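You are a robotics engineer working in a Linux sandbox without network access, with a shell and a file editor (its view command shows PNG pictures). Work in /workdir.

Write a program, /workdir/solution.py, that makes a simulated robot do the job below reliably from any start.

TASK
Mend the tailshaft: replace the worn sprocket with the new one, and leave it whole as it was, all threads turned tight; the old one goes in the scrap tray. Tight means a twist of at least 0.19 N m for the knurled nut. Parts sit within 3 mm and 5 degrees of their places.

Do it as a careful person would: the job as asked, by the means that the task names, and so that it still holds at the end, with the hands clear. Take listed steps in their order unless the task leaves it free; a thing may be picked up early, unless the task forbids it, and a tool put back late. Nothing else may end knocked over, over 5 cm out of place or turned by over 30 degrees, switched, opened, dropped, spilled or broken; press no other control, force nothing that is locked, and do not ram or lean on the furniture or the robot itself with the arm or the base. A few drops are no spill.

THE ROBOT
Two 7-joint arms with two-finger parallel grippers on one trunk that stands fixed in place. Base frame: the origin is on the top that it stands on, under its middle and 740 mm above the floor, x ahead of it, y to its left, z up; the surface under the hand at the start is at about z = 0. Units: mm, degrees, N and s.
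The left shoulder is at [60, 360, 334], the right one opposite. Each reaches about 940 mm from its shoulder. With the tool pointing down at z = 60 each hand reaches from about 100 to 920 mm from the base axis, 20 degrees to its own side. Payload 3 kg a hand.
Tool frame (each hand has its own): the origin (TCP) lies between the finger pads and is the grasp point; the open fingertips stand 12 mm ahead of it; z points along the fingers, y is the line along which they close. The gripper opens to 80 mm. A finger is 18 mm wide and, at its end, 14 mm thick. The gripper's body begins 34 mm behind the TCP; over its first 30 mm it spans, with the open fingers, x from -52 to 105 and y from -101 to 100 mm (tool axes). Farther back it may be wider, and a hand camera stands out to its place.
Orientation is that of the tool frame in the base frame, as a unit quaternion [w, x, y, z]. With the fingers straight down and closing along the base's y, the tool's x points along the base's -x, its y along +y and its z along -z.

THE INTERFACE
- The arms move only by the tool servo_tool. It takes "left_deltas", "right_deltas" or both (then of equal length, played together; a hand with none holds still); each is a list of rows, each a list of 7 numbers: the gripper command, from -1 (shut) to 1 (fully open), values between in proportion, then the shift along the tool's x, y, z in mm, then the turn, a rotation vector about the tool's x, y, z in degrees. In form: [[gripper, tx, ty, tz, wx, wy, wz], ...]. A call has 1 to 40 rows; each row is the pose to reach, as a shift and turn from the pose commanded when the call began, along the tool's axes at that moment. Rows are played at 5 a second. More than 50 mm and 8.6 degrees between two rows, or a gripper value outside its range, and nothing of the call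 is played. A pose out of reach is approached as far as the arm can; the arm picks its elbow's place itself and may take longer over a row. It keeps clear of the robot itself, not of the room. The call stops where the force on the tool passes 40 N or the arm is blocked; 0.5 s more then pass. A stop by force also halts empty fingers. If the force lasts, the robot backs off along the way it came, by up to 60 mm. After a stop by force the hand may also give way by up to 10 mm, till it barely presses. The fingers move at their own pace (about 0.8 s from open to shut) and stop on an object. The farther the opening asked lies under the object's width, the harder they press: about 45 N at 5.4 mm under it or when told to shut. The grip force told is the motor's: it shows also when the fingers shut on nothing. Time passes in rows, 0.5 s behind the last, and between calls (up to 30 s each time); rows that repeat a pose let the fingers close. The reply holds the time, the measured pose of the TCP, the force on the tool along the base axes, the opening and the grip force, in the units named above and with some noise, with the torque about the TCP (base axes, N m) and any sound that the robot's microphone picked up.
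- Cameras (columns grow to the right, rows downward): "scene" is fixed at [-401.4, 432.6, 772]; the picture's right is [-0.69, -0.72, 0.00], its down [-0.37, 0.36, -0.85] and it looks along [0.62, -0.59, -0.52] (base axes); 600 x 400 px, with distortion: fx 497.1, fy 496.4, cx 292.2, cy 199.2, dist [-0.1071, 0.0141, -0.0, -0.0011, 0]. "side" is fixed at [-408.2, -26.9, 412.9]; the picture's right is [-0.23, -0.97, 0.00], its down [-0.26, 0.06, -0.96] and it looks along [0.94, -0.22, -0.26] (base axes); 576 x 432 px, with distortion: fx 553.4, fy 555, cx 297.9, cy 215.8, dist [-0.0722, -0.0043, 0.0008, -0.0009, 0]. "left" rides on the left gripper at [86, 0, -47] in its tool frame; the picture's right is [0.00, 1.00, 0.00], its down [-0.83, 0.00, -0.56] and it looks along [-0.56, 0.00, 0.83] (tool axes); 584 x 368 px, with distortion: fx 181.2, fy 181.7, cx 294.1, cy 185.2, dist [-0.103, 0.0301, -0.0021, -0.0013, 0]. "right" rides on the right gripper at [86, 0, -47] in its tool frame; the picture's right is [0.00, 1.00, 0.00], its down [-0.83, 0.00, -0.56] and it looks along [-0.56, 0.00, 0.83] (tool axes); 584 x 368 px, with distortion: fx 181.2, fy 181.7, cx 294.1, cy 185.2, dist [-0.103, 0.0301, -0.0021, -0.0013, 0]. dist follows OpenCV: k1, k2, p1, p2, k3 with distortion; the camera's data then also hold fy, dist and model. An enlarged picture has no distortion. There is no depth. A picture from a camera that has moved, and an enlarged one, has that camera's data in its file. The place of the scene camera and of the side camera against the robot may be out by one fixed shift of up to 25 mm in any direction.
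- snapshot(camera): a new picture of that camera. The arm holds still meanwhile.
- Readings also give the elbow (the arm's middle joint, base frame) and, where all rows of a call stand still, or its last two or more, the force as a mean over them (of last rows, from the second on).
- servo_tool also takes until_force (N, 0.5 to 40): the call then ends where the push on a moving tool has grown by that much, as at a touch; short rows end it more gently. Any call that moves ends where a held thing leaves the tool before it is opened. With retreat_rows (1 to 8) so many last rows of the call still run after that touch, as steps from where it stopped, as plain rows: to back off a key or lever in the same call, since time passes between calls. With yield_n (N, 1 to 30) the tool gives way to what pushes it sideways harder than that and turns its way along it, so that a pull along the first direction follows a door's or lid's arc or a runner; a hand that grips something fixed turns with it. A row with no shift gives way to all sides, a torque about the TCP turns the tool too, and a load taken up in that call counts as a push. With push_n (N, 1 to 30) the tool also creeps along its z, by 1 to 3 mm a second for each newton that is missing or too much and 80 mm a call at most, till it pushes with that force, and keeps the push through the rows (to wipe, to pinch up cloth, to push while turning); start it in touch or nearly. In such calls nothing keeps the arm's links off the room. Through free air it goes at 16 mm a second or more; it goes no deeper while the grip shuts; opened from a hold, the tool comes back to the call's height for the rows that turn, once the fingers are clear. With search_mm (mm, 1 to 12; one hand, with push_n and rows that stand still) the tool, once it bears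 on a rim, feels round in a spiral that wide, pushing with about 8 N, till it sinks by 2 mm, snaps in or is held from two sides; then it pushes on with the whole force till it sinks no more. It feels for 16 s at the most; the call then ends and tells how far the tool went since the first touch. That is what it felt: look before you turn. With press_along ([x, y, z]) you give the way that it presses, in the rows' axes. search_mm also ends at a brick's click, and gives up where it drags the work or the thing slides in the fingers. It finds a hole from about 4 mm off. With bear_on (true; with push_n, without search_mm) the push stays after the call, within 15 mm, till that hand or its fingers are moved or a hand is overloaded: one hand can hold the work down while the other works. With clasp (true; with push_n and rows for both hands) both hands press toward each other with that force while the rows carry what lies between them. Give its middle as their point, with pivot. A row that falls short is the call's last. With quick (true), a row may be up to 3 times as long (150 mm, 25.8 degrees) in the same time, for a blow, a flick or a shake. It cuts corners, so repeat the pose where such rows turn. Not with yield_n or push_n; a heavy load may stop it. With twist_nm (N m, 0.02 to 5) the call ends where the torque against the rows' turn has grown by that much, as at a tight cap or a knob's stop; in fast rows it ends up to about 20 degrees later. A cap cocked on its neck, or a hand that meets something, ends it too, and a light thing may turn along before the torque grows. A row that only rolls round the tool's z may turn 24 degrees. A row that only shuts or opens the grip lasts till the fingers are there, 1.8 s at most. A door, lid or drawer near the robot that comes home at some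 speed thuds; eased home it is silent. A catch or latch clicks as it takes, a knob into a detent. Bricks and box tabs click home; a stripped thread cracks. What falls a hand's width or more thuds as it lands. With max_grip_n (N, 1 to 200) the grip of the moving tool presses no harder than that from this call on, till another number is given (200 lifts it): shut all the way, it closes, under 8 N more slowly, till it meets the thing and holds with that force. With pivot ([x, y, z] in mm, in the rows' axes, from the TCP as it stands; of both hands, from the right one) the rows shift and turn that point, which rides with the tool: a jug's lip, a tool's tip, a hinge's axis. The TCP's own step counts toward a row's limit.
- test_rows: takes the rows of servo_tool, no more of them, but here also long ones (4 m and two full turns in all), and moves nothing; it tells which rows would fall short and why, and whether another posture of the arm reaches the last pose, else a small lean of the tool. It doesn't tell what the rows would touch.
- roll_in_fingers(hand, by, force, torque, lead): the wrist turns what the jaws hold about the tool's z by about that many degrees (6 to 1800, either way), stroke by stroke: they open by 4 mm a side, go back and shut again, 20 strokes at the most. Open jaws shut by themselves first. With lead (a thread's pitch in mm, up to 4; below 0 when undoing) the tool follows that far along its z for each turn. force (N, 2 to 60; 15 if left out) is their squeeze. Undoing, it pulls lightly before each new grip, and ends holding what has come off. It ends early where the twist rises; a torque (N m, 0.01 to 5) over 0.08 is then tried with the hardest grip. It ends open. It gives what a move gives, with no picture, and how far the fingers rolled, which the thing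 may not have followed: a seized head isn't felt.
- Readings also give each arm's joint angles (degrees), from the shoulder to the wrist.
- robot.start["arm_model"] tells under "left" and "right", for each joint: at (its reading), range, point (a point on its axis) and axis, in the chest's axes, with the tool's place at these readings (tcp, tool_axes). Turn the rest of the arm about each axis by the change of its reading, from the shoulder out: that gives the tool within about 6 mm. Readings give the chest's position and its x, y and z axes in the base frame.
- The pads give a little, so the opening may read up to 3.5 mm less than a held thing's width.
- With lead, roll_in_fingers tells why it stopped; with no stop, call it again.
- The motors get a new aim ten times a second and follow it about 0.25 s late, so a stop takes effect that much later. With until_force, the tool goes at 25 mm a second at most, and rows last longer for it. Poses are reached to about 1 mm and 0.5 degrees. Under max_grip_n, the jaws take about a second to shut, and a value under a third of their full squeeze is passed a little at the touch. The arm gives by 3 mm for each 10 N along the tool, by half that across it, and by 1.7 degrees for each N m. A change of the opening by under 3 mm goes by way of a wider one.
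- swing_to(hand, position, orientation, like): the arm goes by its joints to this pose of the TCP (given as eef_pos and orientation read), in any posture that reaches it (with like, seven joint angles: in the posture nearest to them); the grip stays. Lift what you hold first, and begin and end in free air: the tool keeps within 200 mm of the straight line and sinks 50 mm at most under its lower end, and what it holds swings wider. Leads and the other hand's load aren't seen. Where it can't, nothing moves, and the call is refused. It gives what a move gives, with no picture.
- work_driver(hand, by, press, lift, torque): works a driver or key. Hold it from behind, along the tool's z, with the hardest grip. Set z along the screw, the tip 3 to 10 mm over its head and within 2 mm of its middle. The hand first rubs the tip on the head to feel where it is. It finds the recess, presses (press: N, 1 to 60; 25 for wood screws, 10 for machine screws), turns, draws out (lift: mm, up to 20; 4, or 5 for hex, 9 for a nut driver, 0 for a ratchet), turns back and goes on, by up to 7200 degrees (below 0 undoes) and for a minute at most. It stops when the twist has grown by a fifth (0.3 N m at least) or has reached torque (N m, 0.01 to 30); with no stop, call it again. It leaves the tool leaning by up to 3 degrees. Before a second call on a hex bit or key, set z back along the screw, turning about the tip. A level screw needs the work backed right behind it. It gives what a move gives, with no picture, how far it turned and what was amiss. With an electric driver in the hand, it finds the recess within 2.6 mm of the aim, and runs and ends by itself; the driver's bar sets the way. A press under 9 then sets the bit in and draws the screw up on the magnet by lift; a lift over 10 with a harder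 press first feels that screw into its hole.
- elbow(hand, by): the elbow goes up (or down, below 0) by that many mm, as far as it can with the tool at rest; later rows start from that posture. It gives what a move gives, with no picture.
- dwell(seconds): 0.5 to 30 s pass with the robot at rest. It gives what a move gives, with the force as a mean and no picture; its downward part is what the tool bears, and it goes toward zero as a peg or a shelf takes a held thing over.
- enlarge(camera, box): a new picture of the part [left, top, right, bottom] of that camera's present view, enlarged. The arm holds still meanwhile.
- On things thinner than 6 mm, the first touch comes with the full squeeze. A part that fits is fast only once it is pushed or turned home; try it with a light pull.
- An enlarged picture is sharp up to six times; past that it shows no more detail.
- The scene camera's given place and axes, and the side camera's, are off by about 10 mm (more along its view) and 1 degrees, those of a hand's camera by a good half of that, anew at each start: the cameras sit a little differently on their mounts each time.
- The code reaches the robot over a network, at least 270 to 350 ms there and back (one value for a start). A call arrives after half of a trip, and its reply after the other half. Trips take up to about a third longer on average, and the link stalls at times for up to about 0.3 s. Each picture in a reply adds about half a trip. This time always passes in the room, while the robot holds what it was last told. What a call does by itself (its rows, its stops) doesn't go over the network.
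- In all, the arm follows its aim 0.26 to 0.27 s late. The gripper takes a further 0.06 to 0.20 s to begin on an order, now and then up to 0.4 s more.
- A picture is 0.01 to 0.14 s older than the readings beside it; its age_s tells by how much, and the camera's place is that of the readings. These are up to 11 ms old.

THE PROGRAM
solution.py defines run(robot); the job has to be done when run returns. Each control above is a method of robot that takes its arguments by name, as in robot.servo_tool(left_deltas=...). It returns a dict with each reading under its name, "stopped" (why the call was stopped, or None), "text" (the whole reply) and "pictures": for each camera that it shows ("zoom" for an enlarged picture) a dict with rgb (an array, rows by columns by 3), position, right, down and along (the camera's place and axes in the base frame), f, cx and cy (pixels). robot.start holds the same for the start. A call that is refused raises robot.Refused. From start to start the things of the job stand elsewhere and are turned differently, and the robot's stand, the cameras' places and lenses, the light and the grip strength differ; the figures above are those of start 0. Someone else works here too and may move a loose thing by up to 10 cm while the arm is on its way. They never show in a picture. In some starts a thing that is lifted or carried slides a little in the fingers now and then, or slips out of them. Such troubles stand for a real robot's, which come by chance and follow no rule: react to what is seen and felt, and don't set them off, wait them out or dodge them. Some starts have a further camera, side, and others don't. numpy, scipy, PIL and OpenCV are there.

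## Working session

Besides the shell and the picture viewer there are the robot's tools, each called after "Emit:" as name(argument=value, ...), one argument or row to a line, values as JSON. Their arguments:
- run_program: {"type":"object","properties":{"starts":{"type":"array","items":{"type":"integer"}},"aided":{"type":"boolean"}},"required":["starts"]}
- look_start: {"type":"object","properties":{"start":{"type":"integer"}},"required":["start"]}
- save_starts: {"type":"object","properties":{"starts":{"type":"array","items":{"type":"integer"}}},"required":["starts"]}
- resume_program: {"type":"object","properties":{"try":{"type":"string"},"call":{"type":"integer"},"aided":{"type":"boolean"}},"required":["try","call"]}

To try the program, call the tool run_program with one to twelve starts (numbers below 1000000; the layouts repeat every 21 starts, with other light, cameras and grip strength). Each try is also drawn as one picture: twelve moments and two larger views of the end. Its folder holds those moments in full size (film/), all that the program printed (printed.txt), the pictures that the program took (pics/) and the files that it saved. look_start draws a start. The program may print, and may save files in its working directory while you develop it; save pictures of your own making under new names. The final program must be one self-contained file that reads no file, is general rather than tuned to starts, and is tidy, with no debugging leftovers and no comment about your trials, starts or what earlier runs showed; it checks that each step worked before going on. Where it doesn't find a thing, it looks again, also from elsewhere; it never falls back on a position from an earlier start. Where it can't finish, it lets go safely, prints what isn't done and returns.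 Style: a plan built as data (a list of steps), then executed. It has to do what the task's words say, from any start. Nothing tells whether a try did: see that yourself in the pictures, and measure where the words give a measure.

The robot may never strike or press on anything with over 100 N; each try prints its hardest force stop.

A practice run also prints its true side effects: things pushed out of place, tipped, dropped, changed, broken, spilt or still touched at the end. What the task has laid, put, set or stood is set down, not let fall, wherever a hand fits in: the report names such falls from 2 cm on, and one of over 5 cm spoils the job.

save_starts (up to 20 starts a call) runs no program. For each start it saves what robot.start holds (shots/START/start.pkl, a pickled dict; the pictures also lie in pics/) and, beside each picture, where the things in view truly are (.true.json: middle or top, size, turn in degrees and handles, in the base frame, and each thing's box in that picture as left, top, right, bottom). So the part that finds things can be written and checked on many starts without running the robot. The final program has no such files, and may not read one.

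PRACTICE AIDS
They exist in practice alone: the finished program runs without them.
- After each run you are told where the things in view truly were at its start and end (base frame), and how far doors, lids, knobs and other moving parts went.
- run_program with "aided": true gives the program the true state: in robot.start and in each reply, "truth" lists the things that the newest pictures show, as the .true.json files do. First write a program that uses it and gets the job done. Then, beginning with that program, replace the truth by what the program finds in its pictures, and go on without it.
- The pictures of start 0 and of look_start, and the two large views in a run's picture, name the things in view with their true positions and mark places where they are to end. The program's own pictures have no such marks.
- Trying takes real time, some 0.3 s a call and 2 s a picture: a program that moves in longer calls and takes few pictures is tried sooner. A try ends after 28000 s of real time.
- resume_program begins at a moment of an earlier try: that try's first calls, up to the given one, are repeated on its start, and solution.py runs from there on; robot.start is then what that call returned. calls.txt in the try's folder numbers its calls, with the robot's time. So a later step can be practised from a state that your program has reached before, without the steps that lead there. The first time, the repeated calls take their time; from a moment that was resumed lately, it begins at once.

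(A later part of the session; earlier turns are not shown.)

```bash
cd /workdir && cat src/60_vision.py src/70_worker.py
```

```text
# ---------------------------------------------------------------- pictures

def circle(radius, z, count=24):
    return np.column_stack([radius * heading(np.arange(count) * 360 / count), np.full(count, z)])


def patch(xs, ys, z):
    return np.array([[x, y, z] for x in xs for y in ys], float)


def round_edge(radius, z, count):
    """An outline: rows of a point on an edge and of the way that the edge runs there."""
    return np.hstack([circle(radius, z, count), circle(1, 0, count)[:, [1, 0, 2]] * [-1, 1, 0]])


def straight_edges(start, end, z, count, copies):
    """The outline of a straight edge and of its copies round the middle."""
    start, way = np.array([*start, z], float), np.array([*np.subtract(end, start), 0], float)
    turns = np.outer(np.arange(copies), [0, 0, 360 / copies])
    points = from_local(start + np.outer((np.arange(count) + 0.5) / count, way), turns)
    ways = from_local(np.tile(way / np.linalg.norm(way), (count, 1)), turns)
    return np.concatenate([points, ways], 2).reshape(-1, 6)


def rings_of(name):
    """The round edges of a part's upper faces."""
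    part = PARTS[name]
    if name in (WORN, NEW):
        return round_edge(HUB_RADIUS, part.height, 24)
    inner = [(part.bore, 32)] * (not part.square) + [(10.1, 24), (14.7, 24)] * (name == BEARING)
    return np.vstack([round_edge(radius, part.height, count) for radius, count in inner + [(part.radius - 0.4, 48)]])


def outline_of(name):
    """The edges of a thing's upper faces."""
    if name == SHAFT:
        return np.vstack([straight_edges((-48, 35), (48, 35), PLATE_TOP, 20, 2),
                          straight_edges((50, -33), (50, 33), PLATE_TOP, 12, 2),
                          straight_edges((53, 12), (73, 12), 5, 4, 2), straight_edges((53, -12), (73, -12), 5, 4, 2)])
    part, edges = PARTS[name], [rings_of(name)]
    if part.square:
        edges += [straight_edges((part.bore, -8), (part.bore, 8), part.height, 8, 4)]
    if name in (WORN, NEW):
        edges += [straight_edges((30.5, 4.9 * side), (34.5, 2.4 * side), TEETH_TOP, 2, 12) for side in (1, -1)]
    return np.vstack(edges)


def lies_of(name):
    """How a loose part may lie: each way with its outline, and a weight for how well that fits.

    On edge, its top faces away from its x. The nut's boss is a faint edge, and so counts for more.
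    """
    part, lies, faces = PARTS[name], [(UPRIGHT, outline_of(name), 1.0)], [rings_of(name)]
    if name == NUT:
        faces.append(np.vstack([round_edge(part.bore, part.height, 32), round_edge(BOSS_RADIUS, part.height, 32),
                                round_edge(part.radius - 0.4, part.height - BOSS_HEIGHT, 48)]))
        lies.append((UPSIDE_DOWN, faces[1], 1.25))
    for face, side in zip(faces, (-1, 1)):
        stood_up = face[:, [2, 1, 0, 5, 4, 3]] + [-part.height / 2, 0, part.radius, 0, 0, 0]
        lies.append((ON_EDGE, stood_up * [side, 1, 1, side, 1, 1], 0.85))
    return lies


def paint_of(name):
    """How a thing looks from afar: rows of a colour, its weight and the points that have it."""
    if name == SHAFT:
        return [("brown", 1.0, circle(31, 58, 12)), ("green", 1.0, circle(23, 78, 8)),
                ("ground", -0.5, circle(20, 40, 4)), ("ground", 0.2, circle(95, 0, 8))]
    if name == TRAY:
        def frame(a, b, z):
            return np.vstack([patch(np.linspace(-a, a, 5), (-b, b), z), patch((-a, a), (-b / 2, 0, b / 2), z)])
        return [("red", 0.3, frame(45, 32, TRAY_FLOOR)), ("red", 0.7, frame(69, 54, TRAY_RIM)),
                ("red", -0.7, frame(83, 68, TRAY_RIM))]
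    if name == LEAFLET:
        xs, (front, ridge, _) = np.linspace(-1, 1, 7) * (LEAFLET_HALF - 8), LEAFLET_SECTION
        face = np.vstack([patch(xs, [y], z) for y, z in front + np.outer((0.04, 0.35, 0.65, 0.96), ridge - front)])
        round_it = np.vstack([patch(xs, [front[0] - 12], 0), patch(xs[[0, -1]] * 1.1, (-90, -50), 0)])
        return [("pale", 0.6, face), ("ground", -1.5, face), ("ground", 0.4, round_it)]
    part = PARTS[name]
    top = circle(0.75 * part.radius, TEETH_TOP if name in (WORN, NEW) else part.height, 8)
    ring = circle(part.radius + 9 + 0.4 * part.height, 0, 12)
    own = {NEW: "pale", WORN: "brown", COLLAR: "brown"}.get(name, "thing")
    return [(own, 0.3, top), ("thing", 0.7, top), ("thing", -1.0, ring)]


def lattice(spans, step):
    axes = [np.arange(-round(span / step), round(span / step) + 1) * step for span in spans]
    return np.stack(np.meshgrid(*axes, indexing="ij"), -1).reshape(-1, len(spans))


class View:
    """A picture, with its camera's place put right by mount (shift, turn), and the balls that hide things."""

    def __init__(self, picture, mount, screens):
        self.picture, self.screens = picture, screens
        self.size = np.array(picture["rgb"].shape[1::-1])
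        self.focus = np.array([picture["f"], picture.get("fy") or picture["f"]])
        self.middle = np.array([picture["cx"], picture["cy"]])
        self.distortion = np.zeros(5) if picture.get("dist") is None else np.array(picture["dist"], float)
        axes = np.column_stack([picture[key] for key in ("right", "down", "along")])
        self.position = picture["position"] + axes @ mount[:3]
        self.axes = axes @ Rotation.from_rotvec(mount[3:], degrees=True).as_matrix()

    def pixels(self, points):
        local = (points - self.position) @ self.axes
        x, y = (local[..., k] / np.maximum(local[..., 2], 1) for k in (0, 1))
        if self.distortion.any():
            k1, k2, p1, p2, k3 = self.distortion
            r2 = x * x + y * y
            gain = 1 + r2 * (k1 + r2 * (k2 + r2 * k3)) + 2 * (p1 * y + p2 * x)
            x, y = x * gain + p2 * r2, y * gain + p1 * r2
        return np.stack([x, y], -1) * self.focus + self.middle

    def unscreened(self, points):
        sight, centres = points - self.position, self.screens[:, :3] - self.position
        length = np.linalg.norm(sight, axis=1, keepdims=True)
        ahead = sight / length @ centres.T
        nearest = np.clip(ahead, 0, length)
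        return ((centres ** 2).sum(1) + nearest * (nearest - 2 * ahead) > self.screens[:, 3] ** 2).all(1)

    def sees(self, points):
        pixels = self.pixels(points)
        return ((pixels > 2) & (pixels < self.size - 3)).all(1) & self.unscreened(points)

    @cached_property
    def colours(self):
        """Masks of a wide picture, with a blank border. Colours are taken relative to the blue bench."""
        grid = np.mgrid[:self.size[1]:4, :self.size[0]:4][::-1].reshape(2, -1).T + 1.5
        lens = np.array([[self.focus[0], 0, self.middle[0]], [0, self.focus[1], self.middle[1]], [0, 0, 1]])
        flat = cv2.undistortPoints(grid[:, None], lens, self.distortion)[:, 0]
        rays = np.column_stack([flat, np.ones(len(flat))]) @ self.axes.T
        useful = self.unscreened(self.position + 2000 * rays) & (rays[:, 2] < -0.25 * np.linalg.norm(rays, axis=1))
        useful &= grid[:, 1] < 0.85 * self.size[1]  # the gripper's body fills the rest
        useful = useful.reshape(-(-self.size[1] // 4), -1).repeat(4, 0).repeat(4, 1)[:self.size[1], :self.size[0]]
        r, g, b = np.moveaxis(np.log(cv2.GaussianBlur(self.picture["rgb"].astype(np.float32), (0, 0), 0.6) + 4), 2, 0)
        tones = np.dstack([b - r, g - (r + b) / 2, (r + g + b) / 3])
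        blue = tones[useful & (np.abs(tones[..., 1] + 0.01) < 0.08) & (tones[..., 2] > 3.7) & (tones[..., 0] > 0.1)]
        if len(blue) < 2000:
            blue, useful = np.zeros((1, 3)), useful & False
        bench = np.median(blue[blue[:, 0] >= np.percentile(blue[:, 0], 90) - 0.12], axis=0)
        cool, green, light = np.moveaxis(tones - bench, 2, 0)
        red = (cool < -0.6) & (green < -0.13)
        masks = {"any": useful, "red": red, "brown": (cool < -0.55) & (green > -0.06),
                 "green": (green > 0.09) & (cool < -0.12),
                 "ground": red | (cool > -0.15) & (cool < 0.25) & (np.abs(green) < 0.07) & (light > -1),
                 "pale": (cool < -0.2) & (cool > -0.6) & (np.abs(green - 0.04) < 0.08) & (light > 0.1)}
        masks["thing"] = ~masks["ground"]
        return {name: np.pad(mask & useful, 1) for name, mask in masks.items()}

    def coloured(self, points, *names):
        columns, rows = np.moveaxis(np.clip(self.pixels(points) + 1.5, 0, self.size + 1).astype(int), -1, 0)
        return [self.colours[name][rows, columns] for name in names]

    def edges(self, blur):
        """For each pixel, how clearly an edge runs through it, as a vector at twice the edge's angle."""
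        image = cv2.GaussianBlur(np.log(self.picture["rgb"].astype(np.float32) + 12), (0, 0), blur)
        dx, dy = (cv2.Sobel(image, -1, *order) * blur / 8 for order in ((1, 0), (0, 1)))
        xx, yy, xy = (dx * dx).sum(2), (dy * dy).sum(2), (dx * dy).sum(2)
        strongest = cv2.dilate(xx + yy, np.ones((2 * int(1.2 * blur + 0.5) + 1,) * 2))
        return np.dstack([yy - xx, -2 * xy]) / (strongest + 0.03 ** 2)[..., None]

    def edge_scores(self, edges, outline, places):
        at, ahead = (self.pixels(placed(points, places))
                     for points in (outline[:, :3], outline[:, :3] + 0.2 * outline[:, 3:]))
        dx, dy = np.moveaxis(ahead - at, -1, 0)
        found = cv2.remap(edges, at.astype(np.float32), None, cv2.INTER_LINEAR)
        return ((found[..., 0] * (dx * dx - dy * dy) + found[..., 1] * 2 * dx * dy) / (dx * dx + dy * dy)).mean(1)

    def match(self, outline, place, reach, turn=0.0, depth=0.0):
        """The place (x, y, z, yaw) near the given one where the outline fits best, and how well (0 to 1).

        It may shift level by reach, turn by turn, and seem nearer or farther by the share depth.
        """
        seen = self.sees(placed(outline[:, :3], place))
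        if seen.mean() < 0.5:
            return place, 0.0
        size, outline, level = np.hypot(*outline[:, :2].T).max(), outline[seen], place[2]
        spans = np.array([reach, reach, depth * size, np.radians(turn) * size])
        for step in (max(1.0, size / 22), 0.5, 0.15):
            sight = place[:3] + outline[:, 2].mean() * UP - self.position
            moves = np.array([[1, 0, 0, 0], [0, 1, 0, 0], [*(sight / size), 0], [0, 0, 0, np.degrees(1 / size)]])
            edges = self.edges(max(0.9, max(0.9 * step, 0.4) * self.focus[0] / (sight @ self.axes[:, 2])))
            places = place + lattice(spans, step) @ moves
            scores = np.concatenate([self.edge_scores(edges, outline, some)
                                     for some in np.array_split(places, 1 + len(places) // 2000)])
            place, spans = places[np.argmax(scores)], np.minimum(spans, 1.2 * step)
        sight = place[:3] + outline[:, 2].mean() * UP - self.position
        return place + np.append(sight, 0) * (level - place[2]) / sight[2], scores.max()


def likeness(views, paint, places):
    """How well a paint fits the wide views at each of the places (x, y, yaw)."""
    scores = np.zeros(len(places))
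    for some in np.array_split(np.arange(len(places)), 1 + len(places) // 3000):
        for colour, weight, points in paint:
            spots = from_local(points, places[some])
            hits, seen = sum(np.sum(view.coloured(spots, colour, "any"), -1) for view in views)
            scores[some] += weight * hits / (seen + 0.15 * len(points))
    return scores


def peaks(places, scores, count, apart, turn):
    """The indices of the best places, leaving out those near a better one."""
    order, chosen = np.argsort(-scores), []
    while len(order) and len(chosen) < count:
        chosen.append(order[0])
        dx, dy, dyaw = (places[order] - places[order[0]]).T
        order = order[(np.hypot(dx, dy) > apart) | (np.abs(wrap(dyaw)) > turn)]
    return chosen


def sightings(views, name, area, step, period=0.0):
    """The places (x, y, z, yaw) on the area's cells that look most like a thing, each with its score."""
    paint, cells = paint_of(name), int(step / CELL)
    size = max(np.hypot(*points[:, :2].T).max() for _, _, points in paint)
    turn = np.degrees(step / size) if period else 0.0
    yaws = np.arange(0, period, 1.5 * turn) if period else [0.0]
    spots = GRID[::cells, ::cells][area[::cells, ::cells]]
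    if not len(spots):
        return []
    places = np.column_stack([np.repeat(spots, len(yaws), 0), np.tile(yaws, len(spots))])
    places = places[peaks(places, likeness(views, paint, places), 40, 2.2 * step, 2 * turn)]
    for share in (1.0, 0.4):
        tries = places[:, None] + lattice([1, 1, bool(period)], 0.5) * [step, step, turn] * share
        scores = likeness(views, paint, tries.reshape(-1, 3)).reshape(len(places), -1)
        best = scores >= scores.max(1, keepdims=True) - 0.01
        places, scores = (tries * best[..., None]).sum(1) / best.sum(1, keepdims=True), scores.max(1)
    return [(np.insert(places[i], 2, 0), scores[i]) for i in peaks(places, scores, 5, 0.7 * size, 180)]


def fit_mount(sights, centre):
    """A camera's error on its mount, from views of one point; also that point and the worst miss."""
    def misses(values):
        mount, point, result = values[:6], np.append(values[6:], centre[2]), []
        for view, seen_at in sights:
            true = View(view.picture, mount, view.screens)
            mm_a_pixel = np.linalg.norm(point - true.position) / true.focus
            result.append((true.pixels(point) - view.pixels(seen_at)) * mm_a_pixel)
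        return np.array(result)

    def residuals(values):
        return np.concatenate([misses(values).ravel() / 0.2, values[:3] / 4, values[3:6] / 0.5])

    values = optimize.least_squares(residuals, np.append(np.zeros(6), centre[:2]), diff_step=1e-4).x
    return values[:6], values[6:], np.abs(misses(values)).max()


# ---------------------------------------------------------------- getting about and finding things

# turn: the part's yaw less the hand's azimuth.
Hold = namedtuple("Hold", "name hand grasp turn")
CLEAR_MATCH = 0.33
LIKELY = {SHAFT: 0.45, TRAY: 0.6, LEAFLET: 0.6}


def poses_at(spots, z, azimuths, tilt):
    return np.array([[x, y, z, azimuth, tilt] for x, y in spots for azimuth in azimuths], float)


def survey_poses():
    """Sets of high poses for each hand; a picture is taken from one pose of each set."""
    inner, outer = [(240, 190), (290, 190), (240, 250)], [(300, 310), (220, 380), (340, 380)]
    for spots, azimuths, tilt in ((inner, (180, 160, 200), 34), (inner + outer, (180, 150, 210), 0),
                                  (outer, (120, 140, 220, 240), 34), (inner, (90, 120, 240, 270), 25),
                                  ([(100, 190), (140, 230), (60, 170)], (90, 135, 180, 225, 270), 34)):
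        for hand, side in zip(HANDS, (1, -1)):
            yield hand, poses_at(spots, 440, azimuths, tilt) * [1, side, 1, side, 1]


class Worker:
    """Moves the arms about, and finds things with the cameras on the hands."""

    def __init__(self, robot):
        self.arms = Arms(robot)
        self.room = Room({hand: self.arms.joints(hand) for hand in HANDS})
        self.planner = Planner(self.room, self.arms)
        self.first_pictures = {hand: (robot.start["pictures"][hand], self.arms.place(hand)) for hand in HANDS}
        self.mounts, self.hold, self.hand = {}, None, HANDS[0]

    def balls(self, hand):
        balls = tool_balls(self.arms.width(hand))
        if self.hold and self.hold.hand == hand:
            return np.vstack([balls, part_balls(self.hold.name, self.hold.grasp.tilt, grip_offset(self.hold.grasp))])
        return balls

    def check_hold(self):
        if self.hold and self.arms.width(self.hold.hand) < self.hold.grasp.width - 12:
            name, position = self.hold.name, self.arms.place(self.hold.hand)[0]
            self.hold, self.room.places[name] = None, np.array([*position[:2], 0, 0])
            self.room.lost.add(name)
            raise Trouble(f"the {name} has left the fingers")

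    def swing(self, hand, joints, pose=None):
        """Go to a posture by a clear route; False if there is none, or the robot does not follow it."""
        for attempt in range(3):
            routes = list(islice(self.planner.routes(hand, joints, self.balls(hand)), attempt + 1))
            if not routes:
                break
            with suppress(Refusal):
                arrived = all(self.arms.swing(hand, q, pose if q is routes[-1][-1] else None) for q in routes[-1])
                self.check_hold()
                if arrived or self.arms.reply["stopped"]:
                    return arrived
        return False

    def retire(self, hand):
        rest = self.planner.rest.get(hand)
        if rest is not None and np.abs(self.arms.joints(hand) - rest).max() > 15 and not self.swing(hand, rest):
            raise Trouble(f"the {hand} arm found no way to its rest")

    def carry(self, stance):
        """Take the held part level, low and slowly to over a stance, as far as that goes."""
        poses, stop = self.planner.level_way(stance, self.balls(stance.hand)), None
        with suppress(Refusal):
            while len(poses) and not stop:
                stop, poses = self.arms.play(stance.hand, poses[:24]), poses[24:]
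        self.check_hold()

    def approach(self, stance):
        """Go to the top of a stance's upright line; a stance that the robot cannot take is struck off."""
        self.retire(other(stance.hand))
        self.hand = stance.hand
        if self.hold:
            self.carry(stance)
        if (self.swing(stance.hand, stance.joints, raised(stance.pose, stance.rise))
                and (not stance.rise or self.arms.can_sink(stance.hand, stance.pose[2]))):
            return True
        self.planner.refused.append(stance)
        return False

    def look_from(self, hand, poses):
        return any(self.approach(stance) for stance in self.planner.stances(hand, poses, 0, self.balls(hand))[:4])

    def view_of(self, hand, picture):
        screens = [MAST_BALLS]
        for each in HANDS:
            centres = arm_centres(each, self.arms.joints(each))
            screens.append(np.column_stack([centres, ARM_RADII + 12])[:-8 if each == hand else None])
        balls = self.balls(hand)
        balls = balls[np.linalg.norm(balls[:, :3] - CAMERA_AT, axis=1) > 45]
        screens.append(np.column_stack([tool_centres(*self.arms.place(hand), balls), balls[:, 3] + 2]))
        return View(picture, self.mounts.get(hand, np.zeros(6)), np.vstack(screens))

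    def wide(self, hand):
        return self.view_of(hand, self.arms.call("snapshot", camera=hand)["pictures"][hand])

    def foreseen(self, hand):
        """The wide view that the hand's camera has now, without taking the picture."""
        picture, (first_position, first_axes) = self.first_pictures[hand]
        position, axes = self.arms.place(hand)
        turn = axes @ first_axes.T
        moved = {key: turn @ picture[key] for key in ("right", "down", "along")}
        return self.view_of(hand, {**picture, **moved,
                                   "position": position + turn @ (picture["position"] - first_position)})

    def close_up(self, hand, points, margin):
        """An enlarged view of the points; None if they are out of sight."""
        view = self.foreseen(hand)
        if view.sees(points).mean() < 0.7:
            return None
        pixels = view.pixels((points[:, None] + circle(margin + 3, 0, 8)).reshape(-1, 3))
        low, high = pixels.min(0), pixels.max(0)
        half = view.size / 2 * np.clip(((high - low) / view.size).max(), 1 / 6, 0.95)
        middle = np.clip((low + high) / 2, half, view.size - half)
        box = np.concatenate([middle - half, middle + half]).round().astype(int).tolist()
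        return self.view_of(hand, self.arms.call("enlarge", camera=hand, box=box)["pictures"]["zoom"])

    def depth_doubt(self, hand):
        return 0.03 if hand in self.mounts else 0.07

    def sight(self, hand, name, place, reach, turn=0.0):
        """A close view of an upright thing, and the place near the given one at which it shows; else None."""
        outline = outline_of(name)
        view = self.close_up(hand, placed(outline[:, :3], place), reach)
        found, quality = view.match(outline, place, reach, turn, self.depth_doubt(hand)) if view else (None, 0)
        return (view, found) if quality > CLEAR_MATCH else None

    def measure(self, hand, name, place, reach):
        """Where near a place a loose part is, with a note of how it lies; None if it does not show."""
        points = np.vstack([outline_of(name)[:, :3], 2 * PARTS[name].radius * UP])
        view, known = self.close_up(hand, placed(points, place), reach), self.room.lies[name]
        best, found = 0.0, None
        for lie, outline, weight in lies_of(name) if view else []:
            guess, turn = place, 45.0 * PARTS[name].square
            if lie == ON_EDGE and best > 0.55:
                break
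            if lie == ON_EDGE:
                facing_camera = bearing_of((view.position - place[:3]) * outline[:, 0].mean())
                guess, turn = np.append(place[:3], facing_camera), 70.0
            fit, quality = view.match(outline, guess, reach, turn, self.depth_doubt(hand))
            score = quality * weight * (1.1 if lie == known else 1.0)
            if score > best and quality * min(weight, 1.0) > CLEAR_MATCH:
                best, found, self.room.lies[name] = score, fit, lie
        return found

    def likely_places(self, views, name, area):
        step, period = {LEAFLET: (20, 360), TRAY: (15, 180)}.get(name, (CELL, 0))
        return [place for place, score in sightings(views, name, area, step, period)
                if score > LIKELY.get(name, 0.55)]

    def survey(self):
        """Find the shaft, the new sprocket, the tray, and what stands in the way."""
        room, views = self.room, []

        def take_in(view):
            views.append(view)
            room.add_view(view.coloured(np.dstack([GRID, 0 * GRID[..., 0]]), "ground")[0])

        for hand in HANDS:
            take_in(self.view_of(hand, self.first_pictures[hand][0]))
        for hand, poses in survey_poses():
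            if not self.look_from(hand, poses):
                continue
            take_in(self.wide(hand))
            if len(views) < 4:
                continue
            self.take_stock(views)
            if {SHAFT, NEW, TRAY} <= set(room.places) and (room.leaflet is not None or len(views) > 5):
                return
        missing = [name for name in (SHAFT, NEW, TRAY) if name not in room.places]
        if missing:
            raise Trouble("no picture shows the " + " or the ".join(missing))

    def take_stock(self, views):
        room = self.room
        hidden = (room.off_bench < -40) & ~room.seen_low & (room.under_robot > 70)
        for place in self.likely_places(views, LEAFLET, hidden)[:1]:
            room.leaflet = place[[0, 1, 3]]
            room.add_view(room.seen_low)
        for place in self.likely_places(views, TRAY, room.off_bench < 0)[:1]:
            room.places[TRAY] = place
        for name, top in ((SHAFT, NUT), (NEW, NEW)):
            for place in [] if name in room.places else self.likely_places(views, name, room.vacant(name)):
                place[2] = PARTS[top].seat if name == SHAFT else 0
                hands = sorted(HANDS, key=lambda hand: np.linalg.norm(self.foreseen(hand).position - place[:3]))
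                sights = (self.sight(hand, top, place, 22, 45.0 * PARTS[top].square) for hand in hands)
                seen = next(filter(None, sights), None)
                if seen:
                    room.places[name] = seen[1]
                    break
        if SHAFT in room.places and NUT not in room.places:
            room.set_shaft(room.places[SHAFT][:2], 0.0)

    def calibrate(self, hand, name):
        """Find how the hand's camera sits, from views of a part from several sides; gives the part's place."""
        place, top, sights, used = self.room.places[name].copy(), PARTS[name].height * UP, [], []
        for tilt, height in ((30, 120), (45, 45), (0, 45), (0, 45), (45, 45), (20, 60), (0, 70), (35, 80)):
            poses = poses_at([place[:2]], place[2] + top[2] + height, range(0, 360, 15), tilt)
            stances = self.planner.stances(hand, poses, 0, self.balls(hand))
            earlier = [azimuth for each, azimuth in used if each == tilt]
            stances.sort(key=lambda s: s.cost - 0.2 * min([150, *np.abs(wrap(s.pose[3] - earlier))]))
            stance = next((stance for stance in stances[:3] if self.approach(stance)), None)
            if stance is None:
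                continue
            self.arms.call("dwell", seconds=0.5)
            seen = self.sight(hand, name, place, 18, 45.0 * PARTS[name].square)
            if seen:
                used.append((tilt, stance.pose[3]))
                sights.append((seen[0], seen[1][:3] + top))
                mount, place[:2], miss = fit_mount(sights, place[:3] + top)
                if len(sights) >= 5 and miss < 0.8:
                    self.mounts[hand] = mount
                    return np.append(place[:3], seen[1][3])
        raise Trouble(f"the views of the {name} from the {hand} hand do not agree")

    def find_on_shaft(self, hand, name):
        """Where a part sits on the shaft, home or caught higher up; None if it is not there."""
        part, shaft, outline = PARTS[name], self.room.places[SHAFT], outline_of(name)
        places = [shaft + [0, 0, height, 0] for height in (part.seat, snag_of(name), SHAFT_TOP)]
        view = self.close_up(hand, np.vstack([placed(outline[:, :3], place) for place in places]), 3)
        if not view:
            return None
        screens, fits = view.screens, []
        for place in places:
            stem = [[*shaft[:2], z, 7.5] for z in np.arange(place[2] + part.height + 8, SHAFT_TOP, 4)]
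            view.screens = np.vstack([screens] + stem)
            fits.append(view.match(outline, place, 2, 45.0 * part.square))
        place, quality = max(fits, key=lambda fit: fit[1])
        return np.array([*shaft[:2], *place[2:]]) if quality > CLEAR_MATCH else None

    def find_about(self, hand, name):
        """Where a loose thing lies, by a wide picture and a close one; None if they don't show it."""
        room, last, views = self.room, self.room.places[name], [self.wide(hand)]
        near = np.hypot(*np.moveaxis(GRID - room.places[TRAY][:2], -1, 0)) < 200
        for place in self.likely_places(views, TRAY, near)[:1]:
            if views[0].sees(placed(circle(70, TRAY_RIM), place)).mean() > 0.7:
                room.places[TRAY] = place
                if name == TRAY:
                    return place
        places = [] if name == TRAY else self.likely_places(views, name, room.vacant(name))
        for place in sorted(places, key=lambda place: np.hypot(*(place - last)[:2])):
            place[2] = TRAY_FLOOR * room.in_tray(place)
            found = self.measure(hand, name, place, 14)
            if found is not None:
                return found
        return None

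    def search(self, name):
        """Look for a thing that is not where it was thought to be: from here, from above it, from all round."""
        room, last = self.room, self.room.places[name]
        spots = last[:2] + np.vstack([[0, 0], 60 * heading(np.arange(0, 360, 90))])
        lookouts = [(self.hand, None)] + [(self.hand, poses_at(spots, z, azimuths, 30)) for z, azimuths in (
            (230, (180, 210, 150)), (300, (90, 120, 60)), (300, (270, 240, 300)))]
        for hand, poses in lookouts + list(survey_poses()):
            if poses is not None and not self.look_from(hand, poses):
                continue
            by_shaft = name != TRAY and np.hypot(*(last - room.places[SHAFT])[:2]) < 30
            found, room.lies[name] = self.find_on_shaft(hand, name) if by_shaft else None, UPRIGHT
            if found is None:
                found = self.find_about(hand, name)
            if found is not None:
                room.places[name] = found
                room.lost.discard(name)
                return
        raise Lost(f"no picture shows the {name}")
```

```bash
cd /workdir && cat src/80_job.py
```

```text
# ---------------------------------------------------------------- the job

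GRIP, TWIST = 30.0, 0.3
NUT_GRASP = grasps_of(NUT)[0]
NUT_TCP = -grip_offset(NUT_GRASP)[2]  # how far the TCP is over the nut's underside
NUT_OPENING = 48.0
MOST_SLIDE = 11.0  # how far a part may have sunk in the fingers and still be held


class Mender(Worker):
    """Carries out the steps of the plan."""

    def __init__(self, robot):
        super().__init__(robot)
        self.main = None  # the hand that works at the shaft
        self.tray_stayed = False

    def get_ready(self):
        """Choose the hand for the shaft, put the other away, and measure the shaft closely."""
        room, shaft = self.room, self.room.places[SHAFT][:2]
        for hand in HANDS:
            work = [[*shaft, 200], [*shaft, 450], [*(shaft + BASE[other(hand)][:2]) / 2, 550],
                    [*room.places[TRAY][:2], 300], [*room.places[NEW][:2], 300]]
            self.planner.choose_rest(hand, np.array(work))
        rolls = [self.planner.roll(hand, [*shaft, PARTS[NUT].seat + NUT_TCP], 30)[0] for hand in HANDS]
        if not any(rolls):
            raise Trouble("neither hand has room to turn the nut")
        self.main = min(filter(None, rolls), key=lambda stance: stance.cost).hand
        shaft = self.calibrate(self.main, NUT)[:2]
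        for tilt, z in ((34, 260), (45, 230), (20, 300), (0, 280)):
            if self.look_from(self.main, poses_at([shaft], z, range(0, 360, 30), tilt)):
                seen = self.sight(self.main, SHAFT, np.array([*shaft, 0, 0]), 3, 90)
                if seen:
                    room.lost.add(NEW)  # it was only seen from afar
                    return room.set_shaft(shaft, seen[1][3])
        raise Trouble("no picture shows how the shaft's foot is turned")

    def rise_from(self, place):
        if self.room.at_shaft(place):
            return SHAFT_TOP + 16 - place[2]
        return 50.0 if self.room.in_tray(place) else 40.0

    def stances_at(self, hand, name, grasp, place, period):
        """Stances in which the hand has a part at a place, in steps of period from the place's yaw."""
        room, at_shaft = self.room, self.room.at_shaft(place)
        if at_shaft and (not grasp.fits_shaft or name == NUT and hand != self.main):
            return []
        poses = holding_poses(place, place[3] + np.arange(0, 360, period), grasp.tilt, grip_offset(grasp))
        return self.planner.stances(hand, poses, self.rise_from(place), tool_balls(opening_for(grasp)),
                                    [name] + room.stack() * at_shaft)

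    def nut_stance(self, height):
        """The stance for turning the nut, and half the angle of a stroke."""
        position = [*self.room.places[SHAFT][:2], height + NUT_TCP]
        return self.planner.roll(self.main, position, SHAFT_TOP + 16 - height)

    def no_room(self, purpose):
        self.planner.refused.clear()
        return Trouble(f"there is no room to {purpose}")

    def hand_cost(self, hand):
        return 0 if hand == self.main else 20

    def next_holds(self, name):
        """A few holds by which a part could go on from the bench to where it belongs."""
        holds = (Hold(name, hand, grasp, 0.0) for hand in (self.main, other(self.main)) for grasp in grasps_of(name))
        return list(islice((hold for hold in holds if self.delivery(hold, TRAY if name == WORN else SHAFT)), 3))

    def onward_cost(self, holds, place):
        """How hard it would be to take a part from a place by one of these holds, however it is turned."""
        cost = 150
        for name, hand, grasp, _ in holds:
            stances = self.stances_at(hand, name, grasp, place, 15) if cost > 25 else []
            if len(stances) > 2:
                cost = min(cost, 0.7 * stances[2].cost + self.hand_cost(hand))
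        return cost

    def delivery(self, hold, goal):
        """The best stance in which to let go of a held part at its goal, and its place then; or None."""
        room, (name, hand, grasp, turn), period = self.room, hold, 15
        if goal == SHAFT:
            places = [room.places[SHAFT] + [0, 0, THREAD_START if name == NUT else PARTS[name].seat, -turn]]
            period = 90 if PARTS[name].square else period
        elif goal == TRAY:
            spots = from_local(patch((0, 20, -20), [0], TRAY_FLOOR), room.places[TRAY][[0, 1, 3]])
            places, period = [np.append(spot, 0) for spot in spots], 5
        else:
            places = islice(room.free_spots(name, hand), 60)
        best, next_holds = None, self.next_holds(name) if goal == BENCH else None
        for rank, place in enumerate(places):
            if best and best[0].cost < 14 + 1.5 * rank:
                break
            stances = self.stances_at(hand, name, grasp, place, period)
            if stances:
                cost = stances[0].cost + 1.5 * rank + (self.onward_cost(next_holds, place) if next_holds else 0)
                if best is None or cost < best[0].cost:
                    best = stances[0]._replace(cost=cost), np.append(place[:3], stances[0].pose[3] + turn)
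        return best

    def best_grasp(self, name, goal, detour):
        """How to take a part: the hold, the stance, and whether that hold gets it to its goal."""
        place, lie, ways = self.room.places[name], self.room.lies[name], []
        for hand in (self.main, other(self.main)):
            for rank, grasp in enumerate(grasps_of(name, lie)):
                handicap = self.hand_cost(hand) + 2 * rank
                if ways and (lie != UPRIGHT or min(way[0] for way in ways) < 25 + handicap):
                    break
                keyed = goal == SHAFT and grasp.fits_shaft and PARTS[name].square
                for stance in self.stances_at(hand, name, grasp, place, grasp.period)[:4 if keyed else 1]:
                    hold = Hold(name, hand, grasp, place[3] - stance.pose[3])
                    onward = None if grasp.landing else self.delivery(hold, goal)
                    cost = handicap + stance.cost + (onward[0].cost if onward else detour)
                    ways.append((cost, hold, stance, bool(onward)))
        if not ways:
            self.room.lost.add(name)
            raise self.no_room(f"take the {name}")
        return min(ways, key=lambda way: way[0])[1:]

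    def slide(self, hand, z, force, gentle=0.0):
        """Go straight up or down to a height, stopping at a touch; gives how far short the hand ended."""
        self.arms.send(hand, *self.arms.upright_line(hand, z, 10, gentle), until_force=force)
        self.check_hold()
        return abs(self.arms.pose(hand)[2] - z)

    def lower(self, stance, force):
        """Lower the held part till it touches; gives how far over the stance's height that was."""
        self.slide(stance.hand, stance.pose[2] - 3, force, gentle=10)
        return self.arms.pose(stance.hand)[2] - stance.pose[2]

    def grip(self, hold, force=GRIP, way_there=()):
        """Go through the poses on the way there with the jaws open, and shut them on the part."""
        hand = hold.hand
        poses = [*way_there] or [self.arms.aimed(hand)]
        self.arms.play(hand, np.array(poses + poses[-1:]), [self.arms.opening[hand]] * len(poses) + [0],
                       max_grip_n=force)
        width = self.arms.width(hand)
        if not -5 < width - hold.grasp.width < 3:
            raise Trouble(f"the jaws closed to {width:.0f} mm on the {hold.name}")
        self.hold = hold

    def lift(self, stance):
        hand, top = stance.hand, stance.pose[2] + stance.rise
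        for _ in range(3):
            if self.slide(hand, top, 15) < 5:
                del self.room.places[self.hold.name]
                return
            self.arms.stay(hand, 4, yield_n=1.5)
        raise Trouble(f"the {self.hold.name} does not lift off")

    def let_go(self, stance, place):
        hold, self.hold = self.hold, None
        self.room.places[hold.name] = place
        self.arms.set_jaws(hold.hand, opening_for(hold.grasp))
        self.slide(hold.hand, stance.pose[2] + stance.rise, 10)

    def calibrate_on_a_part(self, hand):
        """Calibrate a hand's camera on the loose part that it can best get round."""
        room = self.room

        def views_of(name):
            poses = poses_at([room.places[name][:2]], 75, range(0, 360, 20), 0)
            return len(self.planner.stances(hand, poses, 0, self.balls(hand))) - 20 * (name in room.lost)

        loose = [name for name in PARTS if not room.on_shaft(name) and room.lies[name] == UPRIGHT]
        name = max(loose or [NUT], key=views_of)
        room.lost.add(name)
        room.places[name] = self.calibrate(hand, name)
        room.lost.discard(name)

    def pick(self, hold, stance):
        """Take a part up; False if the plan for it has to be made anew."""
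        room, arms, (name, hand, grasp, _), pose = self.room, self.arms, hold, stance.pose
        if hand not in self.mounts:
            self.calibrate_on_a_part(hand)
            return False
        if not self.approach(stance):
            return False
        arms.set_jaws(hand, opening_for(grasp))
        if not room.on_shaft(name) and room.lies[name] != ON_EDGE:
            last, lie = room.places[name], room.lies[name]
            found = self.measure(hand, name, last, 12)
            if found is None:
                room.lost.add(name)
                return False
            room.places[name], turned_by = found, wrap(found[3] - last[3], 90)
            if np.hypot(*(found - last)[:2]) > 3 or abs(turned_by) > 4 or room.lies[name] != lie:
                return False
            pose = holding_poses(found, pose[3] + turned_by, grasp.tilt, grip_offset(grasp))[0]
        line = [raised(pose, stance.rise - down) for down in np.linspace(0, stance.rise, 2 + int(stance.rise // 10))]
        arms.play(hand, np.array(line), until_force=5)
        if arms.pose(hand)[2] - pose[2] > 2.5:
            self.planner.refused.append(stance)
            raise Trouble(f"the hand met something on its way down to the {name}")
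        self.grip(hold)
        self.lift(stance)
        self.hold = hold._replace(grasp=grasp.landing or grasp)
        return True

    def set_down(self, goal):
        """Lay the held part on the bench or in the tray; it stays held if the place turns out not to do."""
        room, hold = self.room, self.hold
        stance, place = self.delivery(hold, goal) or (None, None)
        if stance is None:
            raise self.no_room(f"lay the {hold.name} down")
        if not self.approach(stance) or goal == TRAY and not self.tray_is_there():
            return
        if self.lower(stance, 3) > 7 + 10 * len(room.taken):
            room.taken.append(place[:2])
            self.slide(hold.hand, stance.pose[2] + stance.rise, 10)
            return
        room.taken.clear()
        self.let_go(stance, place)
        if goal == TRAY or room.lies[hold.name] != UPRIGHT:
            self.confirm(hold.name)

    def tray_is_there(self):
        """Whether the tray shows under the held part, or did just now from farther off; else it is sought."""
        last, just_seen, self.tray_stayed = self.room.places[TRAY], self.tray_stayed, False
        if just_seen or likeness([self.wide(self.hand)], paint_of(TRAY), last[None, [0, 1, 3]])[0] > LIKELY[TRAY]:
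            return True
        self.search(TRAY)
        self.tray_stayed = np.hypot(*(self.room.places[TRAY] - last)[:2]) < 15
        return False

    def confirm(self, name):
        """Look whether a part that was just let go lies where it should."""
        room = self.room
        if room.on_shaft(name):
            found = self.find_on_shaft(self.hand, name)
        else:
            found = self.measure(self.hand, name, room.places[name], 14)
        if found is None:
            room.lost.add(name)
        else:
            room.places[name] = found

    def feel_in(self, hand, reach=4):
        """Feel round for the way on, and push the held part in as far as it goes."""
        self.arms.stay(hand, 2, push_n=8, search_mm=reach, press_along=(-UP @ self.arms.aim[hand][1]).tolist())
        self.check_hold()

    def wriggle(self, hand):
        """Turn the held part to and fro under a light push, to bring its square onto the shaft's."""
        pose, offset = self.arms.aimed(hand), grip_offset(self.hold.grasp)
        middle = pose[:3] + from_local(offset[None], (0, 0, pose[3]))[0]
        poses = holding_poses(middle, pose[3] + 7 * np.sin(np.linspace(0, 2 * np.pi, 25)), pose[4], offset)
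        self.arms.play(hand, poses, push_n=4, press_along=(-UP @ tool_axes(pose)).tolist(), twist_nm=0.3)
        self.check_hold()

    def slide_on(self):
        """Put the held part over the shaft and down to its seat."""
        hold, hand = self.hold, self.hold.hand
        stance, place = self.delivery(hold, SHAFT) or (None, None)
        if stance is None:
            raise self.no_room(f"fit the {hold.name}")
        if not self.approach(stance):
            return
        over, caught = self.lower(stance, 4), np.clip(snag_of(hold.name) - place[2] - 2, 4.5, MOST_SLIDE)
        for count, reach in enumerate((4, 7, 4)):
            if over < (caught if count else 2):
                break
            if count == 2 and PARTS[hold.name].square:
                self.wriggle(hand)
            self.feel_in(hand, reach)
            over = self.lower(stance, 4)
        if over > MOST_SLIDE:
            raise Trouble(f"the {hold.name} does not go down the shaft")
        self.let_go(stance, place)
        if abs(over) > 2:
            self.confirm(hold.name)

    def rolling(self, stance, angle, z=None):
        """Poses that bring the upright hand to the height z and roll it to an angle from the stance's."""
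        pose = self.arms.aimed(stance.hand)
        start = wrap(pose[3] - stance.pose[3])
        angles = np.linspace(start, angle, 1 + int(np.ceil(abs(angle - start) / 23.9)))
        rolls = [[*stance.pose[:2], pose[2] if z is None else z, stance.pose[3] + a, 0] for a in angles]
        return np.vstack([pose, rolls])

    def stroke(self, stance, half, way, z, force, **options):
        """Grip the nut at the height z and turn it one stroke, clockwise if way is 1; it stays gripped."""
        self.hold, self.arms.opening[stance.hand] = None, NUT_OPENING
        self.grip(Hold(NUT, stance.hand, NUT_GRASP, 0.0), force, self.rolling(stance, way * half, z))
        return self.arms.play(stance.hand, self.rolling(stance, -way * half)[1:], **options)

    def nut_is_free(self, hand):
        z = self.arms.aimed(hand)[2]
        free = self.slide(hand, z + 4, 4) < 1.2
        if not free:
            self.slide(hand, z, 20)
        return free

    def go_to_nut(self, height):
        for _ in range(6):
            stance, half = self.nut_stance(height)
            if stance is None:
                break
            if self.approach(stance):
                return stance, half
        raise self.no_room("turn the nut")

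    def reach_nut(self, height):
        stance, half = self.go_to_nut(height)
        self.arms.set_jaws(stance.hand, NUT_OPENING)
        if self.slide(stance.hand, stance.pose[2], 5) > 2.5:
            raise Trouble("the hand met something on its way down to the nut")
        return stance, half

    def unscrew(self):
        """Run the nut up its thread and lift it off."""
        height = min(self.room.places[NUT][2], THREAD_START)
        stance, half = self.reach_nut(height)
        travel = PITCH * half / 180
        for count in range(int(2 * (THREAD_START - PARTS[NUT].seat) / travel)):
            self.stroke(stance, half, -1, min(height + travel / 2, THREAD_START) + NUT_TCP, 45 if count < 2 else GRIP)
            height = self.room.places[NUT][2] = min(height + travel, THREAD_START)
            if height > THREAD_START - 0.5 and self.nut_is_free(stance.hand):
                return self.lift(stance)
        raise Trouble("the nut does not come off its thread")

    def start_nut(self):
        """Put the held nut on the shaft and turn it till its thread holds."""
        stance, half = self.go_to_nut(THREAD_START)
        hand = stance.hand
        for _ in range(3):
            self.arms.play(hand, self.rolling(stance, half))
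            if self.lower(stance, 3) > 2:
                self.feel_in(hand)
            self.arms.play(hand, self.rolling(stance, -half), push_n=4)
            self.check_hold()
            height = self.arms.pose(hand)[2] - NUT_TCP
            if not self.nut_is_free(hand):
                return self.let_go(stance, self.room.places[SHAFT] + [0, 0, min(height, THREAD_START - 0.3), 0])
            self.slide(hand, stance.pose[2] + 10, 10)
        raise Trouble("the nut's thread does not take")

    def tighten(self):
        """Run the nut down, turn it tight, and see that it is on its seat."""
        self.bring(NUT, SHAFT)
        place, seat = self.room.places[NUT], PARTS[NUT].seat
        stance, half = self.reach_nut(place[2])
        hand, travel, twisted = stance.hand, PITCH * half / 180, None
        while place[2] - travel > seat + 0.2 and not twisted:
            twisted = self.stroke(stance, half, 1, place[2] - travel / 2 + NUT_TCP, 12, twist_nm=0.12)
            place[2] -= travel
        self.hold, angle = None, min(2 * half, 150)
        for _ in range(int((place[2] - seat + 3 * PITCH) / travel)):
            self.arms.opening[hand] = NUT_OPENING
            self.arms.play(hand, self.rolling(stance, half, place[2] + NUT_TCP))
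            if "twist" in (self.arms.twist(hand, angle, TWIST) or ""):
                break
            place[2] = max(place[2] - PITCH * angle / 360, seat)
        else:
            raise Trouble("the nut turns on and does not get tight")
        self.slide(hand, stance.pose[2] + stance.rise, 10)
        self.search(NUT)
        if self.room.places[NUT][2] > seat + 1:
            self.bring(NUT, BENCH)
            raise Trouble("the nut got tight above its seat")

    def is_at(self, name, goal):
        room = self.room
        if name in room.lost or name not in room.places:
            return False
        place = room.places[name]
        if goal == SHAFT:
            return room.at_shaft(place) and place[2] < (THREAD_START if name == NUT else PARTS[name].seat + 1)
        if goal == TRAY:
            return room.in_tray(place)
        return room.lies[name] == UPRIGHT and not room.in_tray(place) and not room.at_shaft(place)

    def recover(self):
        """After a trouble: get the hand clear, with its part if that is loose, and doubt what lay near."""
        room, arms, hand = self.room, self.arms, self.hand
        here = arms.pose(hand)
        if self.hold and self.hold.name in room.places:
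            room.lost.add(self.hold.name)
            self.hold = None
        if not self.hold:
            arms.set_jaws(hand, arms.width(hand) + 16 if arms.width(hand) > 15 else 50)
        near = [name for name, place in room.places.items() if np.hypot(*(place[:2] - here[:2])) < 30]
        top = SHAFT_TOP + 60 if SHAFT in near else 90
        if here[2] < top:
            self.slide(hand, top, 20)
        room.lost.update(name for name in near if name in PARTS and not room.on_shaft(name))

    def bring(self, name, goal):
        """Get a part to its goal, by way of the bench where one hold won't do."""
        room, detour, target = self.room, 45, BENCH
        for _ in range(24):
            if self.hold and target != SHAFT:
                self.set_down(target)
            elif self.hold:
                self.start_nut() if name == NUT else self.slide_on()
            elif name in room.lost:
                self.search(name)
            elif self.is_at(name, goal):
                return
            elif name == NUT and room.on_shaft(NUT):
                self.unscrew()
            else:
                hold, stance, direct = self.best_grasp(name, goal, detour)
                if self.pick(hold, stance):
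                    target, detour = (goal, detour) if direct else (BENCH, 2 * detour)
        raise Trouble(f"the {name} did not get there")

    def make_sure(self, name, goal):
        """Look whether a part is still at its goal, and bring it back if it is not."""
        if not self.hold:
            self.search(name)
        self.bring(name, goal)

    def carry_out(self, step):
        """Do a step, and again after a mishap."""
        for tries_left in reversed(range(step.tries)):
            try:
                return step.action(self, *step.arguments)
            except Trouble as trouble:
                if not tries_left or isinstance(trouble, Lost):
                    raise
                print(f"Trying again, as {trouble}.")
                with suppress(Trouble):
                    self.recover()

    def stand_clear(self):
        """Lay down what is still held, and take both hands away from the work."""
        if self.hold or self.main:
            with suppress(Trouble):
                if self.hold:
                    self.recover()
                for _ in range(5):
                    if self.hold:
                        self.set_down(BENCH)
        for hand in (self.hand, other(self.hand)):
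            with suppress(Trouble):
                self.retire(hand)


Step = namedtuple("Step", "text action arguments tries")
OVER_SPROCKET = (NUT, COLLAR, BEARING, SLEEVE, DISC)
PLAN = [
    Step("find the things", Mender.survey, (), 2),
    Step("measure the shaft", Mender.get_ready, (), 2),
    *(Step(f"take the {name} off", Mender.bring, (name, BENCH), 7) for name in OVER_SPROCKET),
    Step(f"lay the {WORN} in the {TRAY}", Mender.bring, (WORN, TRAY), 7),
    *(Step(f"put the {name} on", Mender.bring, (name, SHAFT), 7) for name in (NEW, *reversed(OVER_SPROCKET))),
    Step(f"tighten the {NUT}", Mender.tighten, (), 4),
    Step(f"see that the {WORN} still lies in the {TRAY}", Mender.make_sure, (WORN, TRAY), 3),
]


def run(robot):
    mender = Mender(robot)
    for index, step in enumerate(PLAN):
        try:
            mender.carry_out(step)
        except Trouble as trouble:
            print(f"Stopped, as {trouble}. Not done: " + "; ".join(left.text for left in PLAN[index:]) + ".")
            break
    else:
        print("The tailshaft is mended.")
    mender.stand_clear()
```

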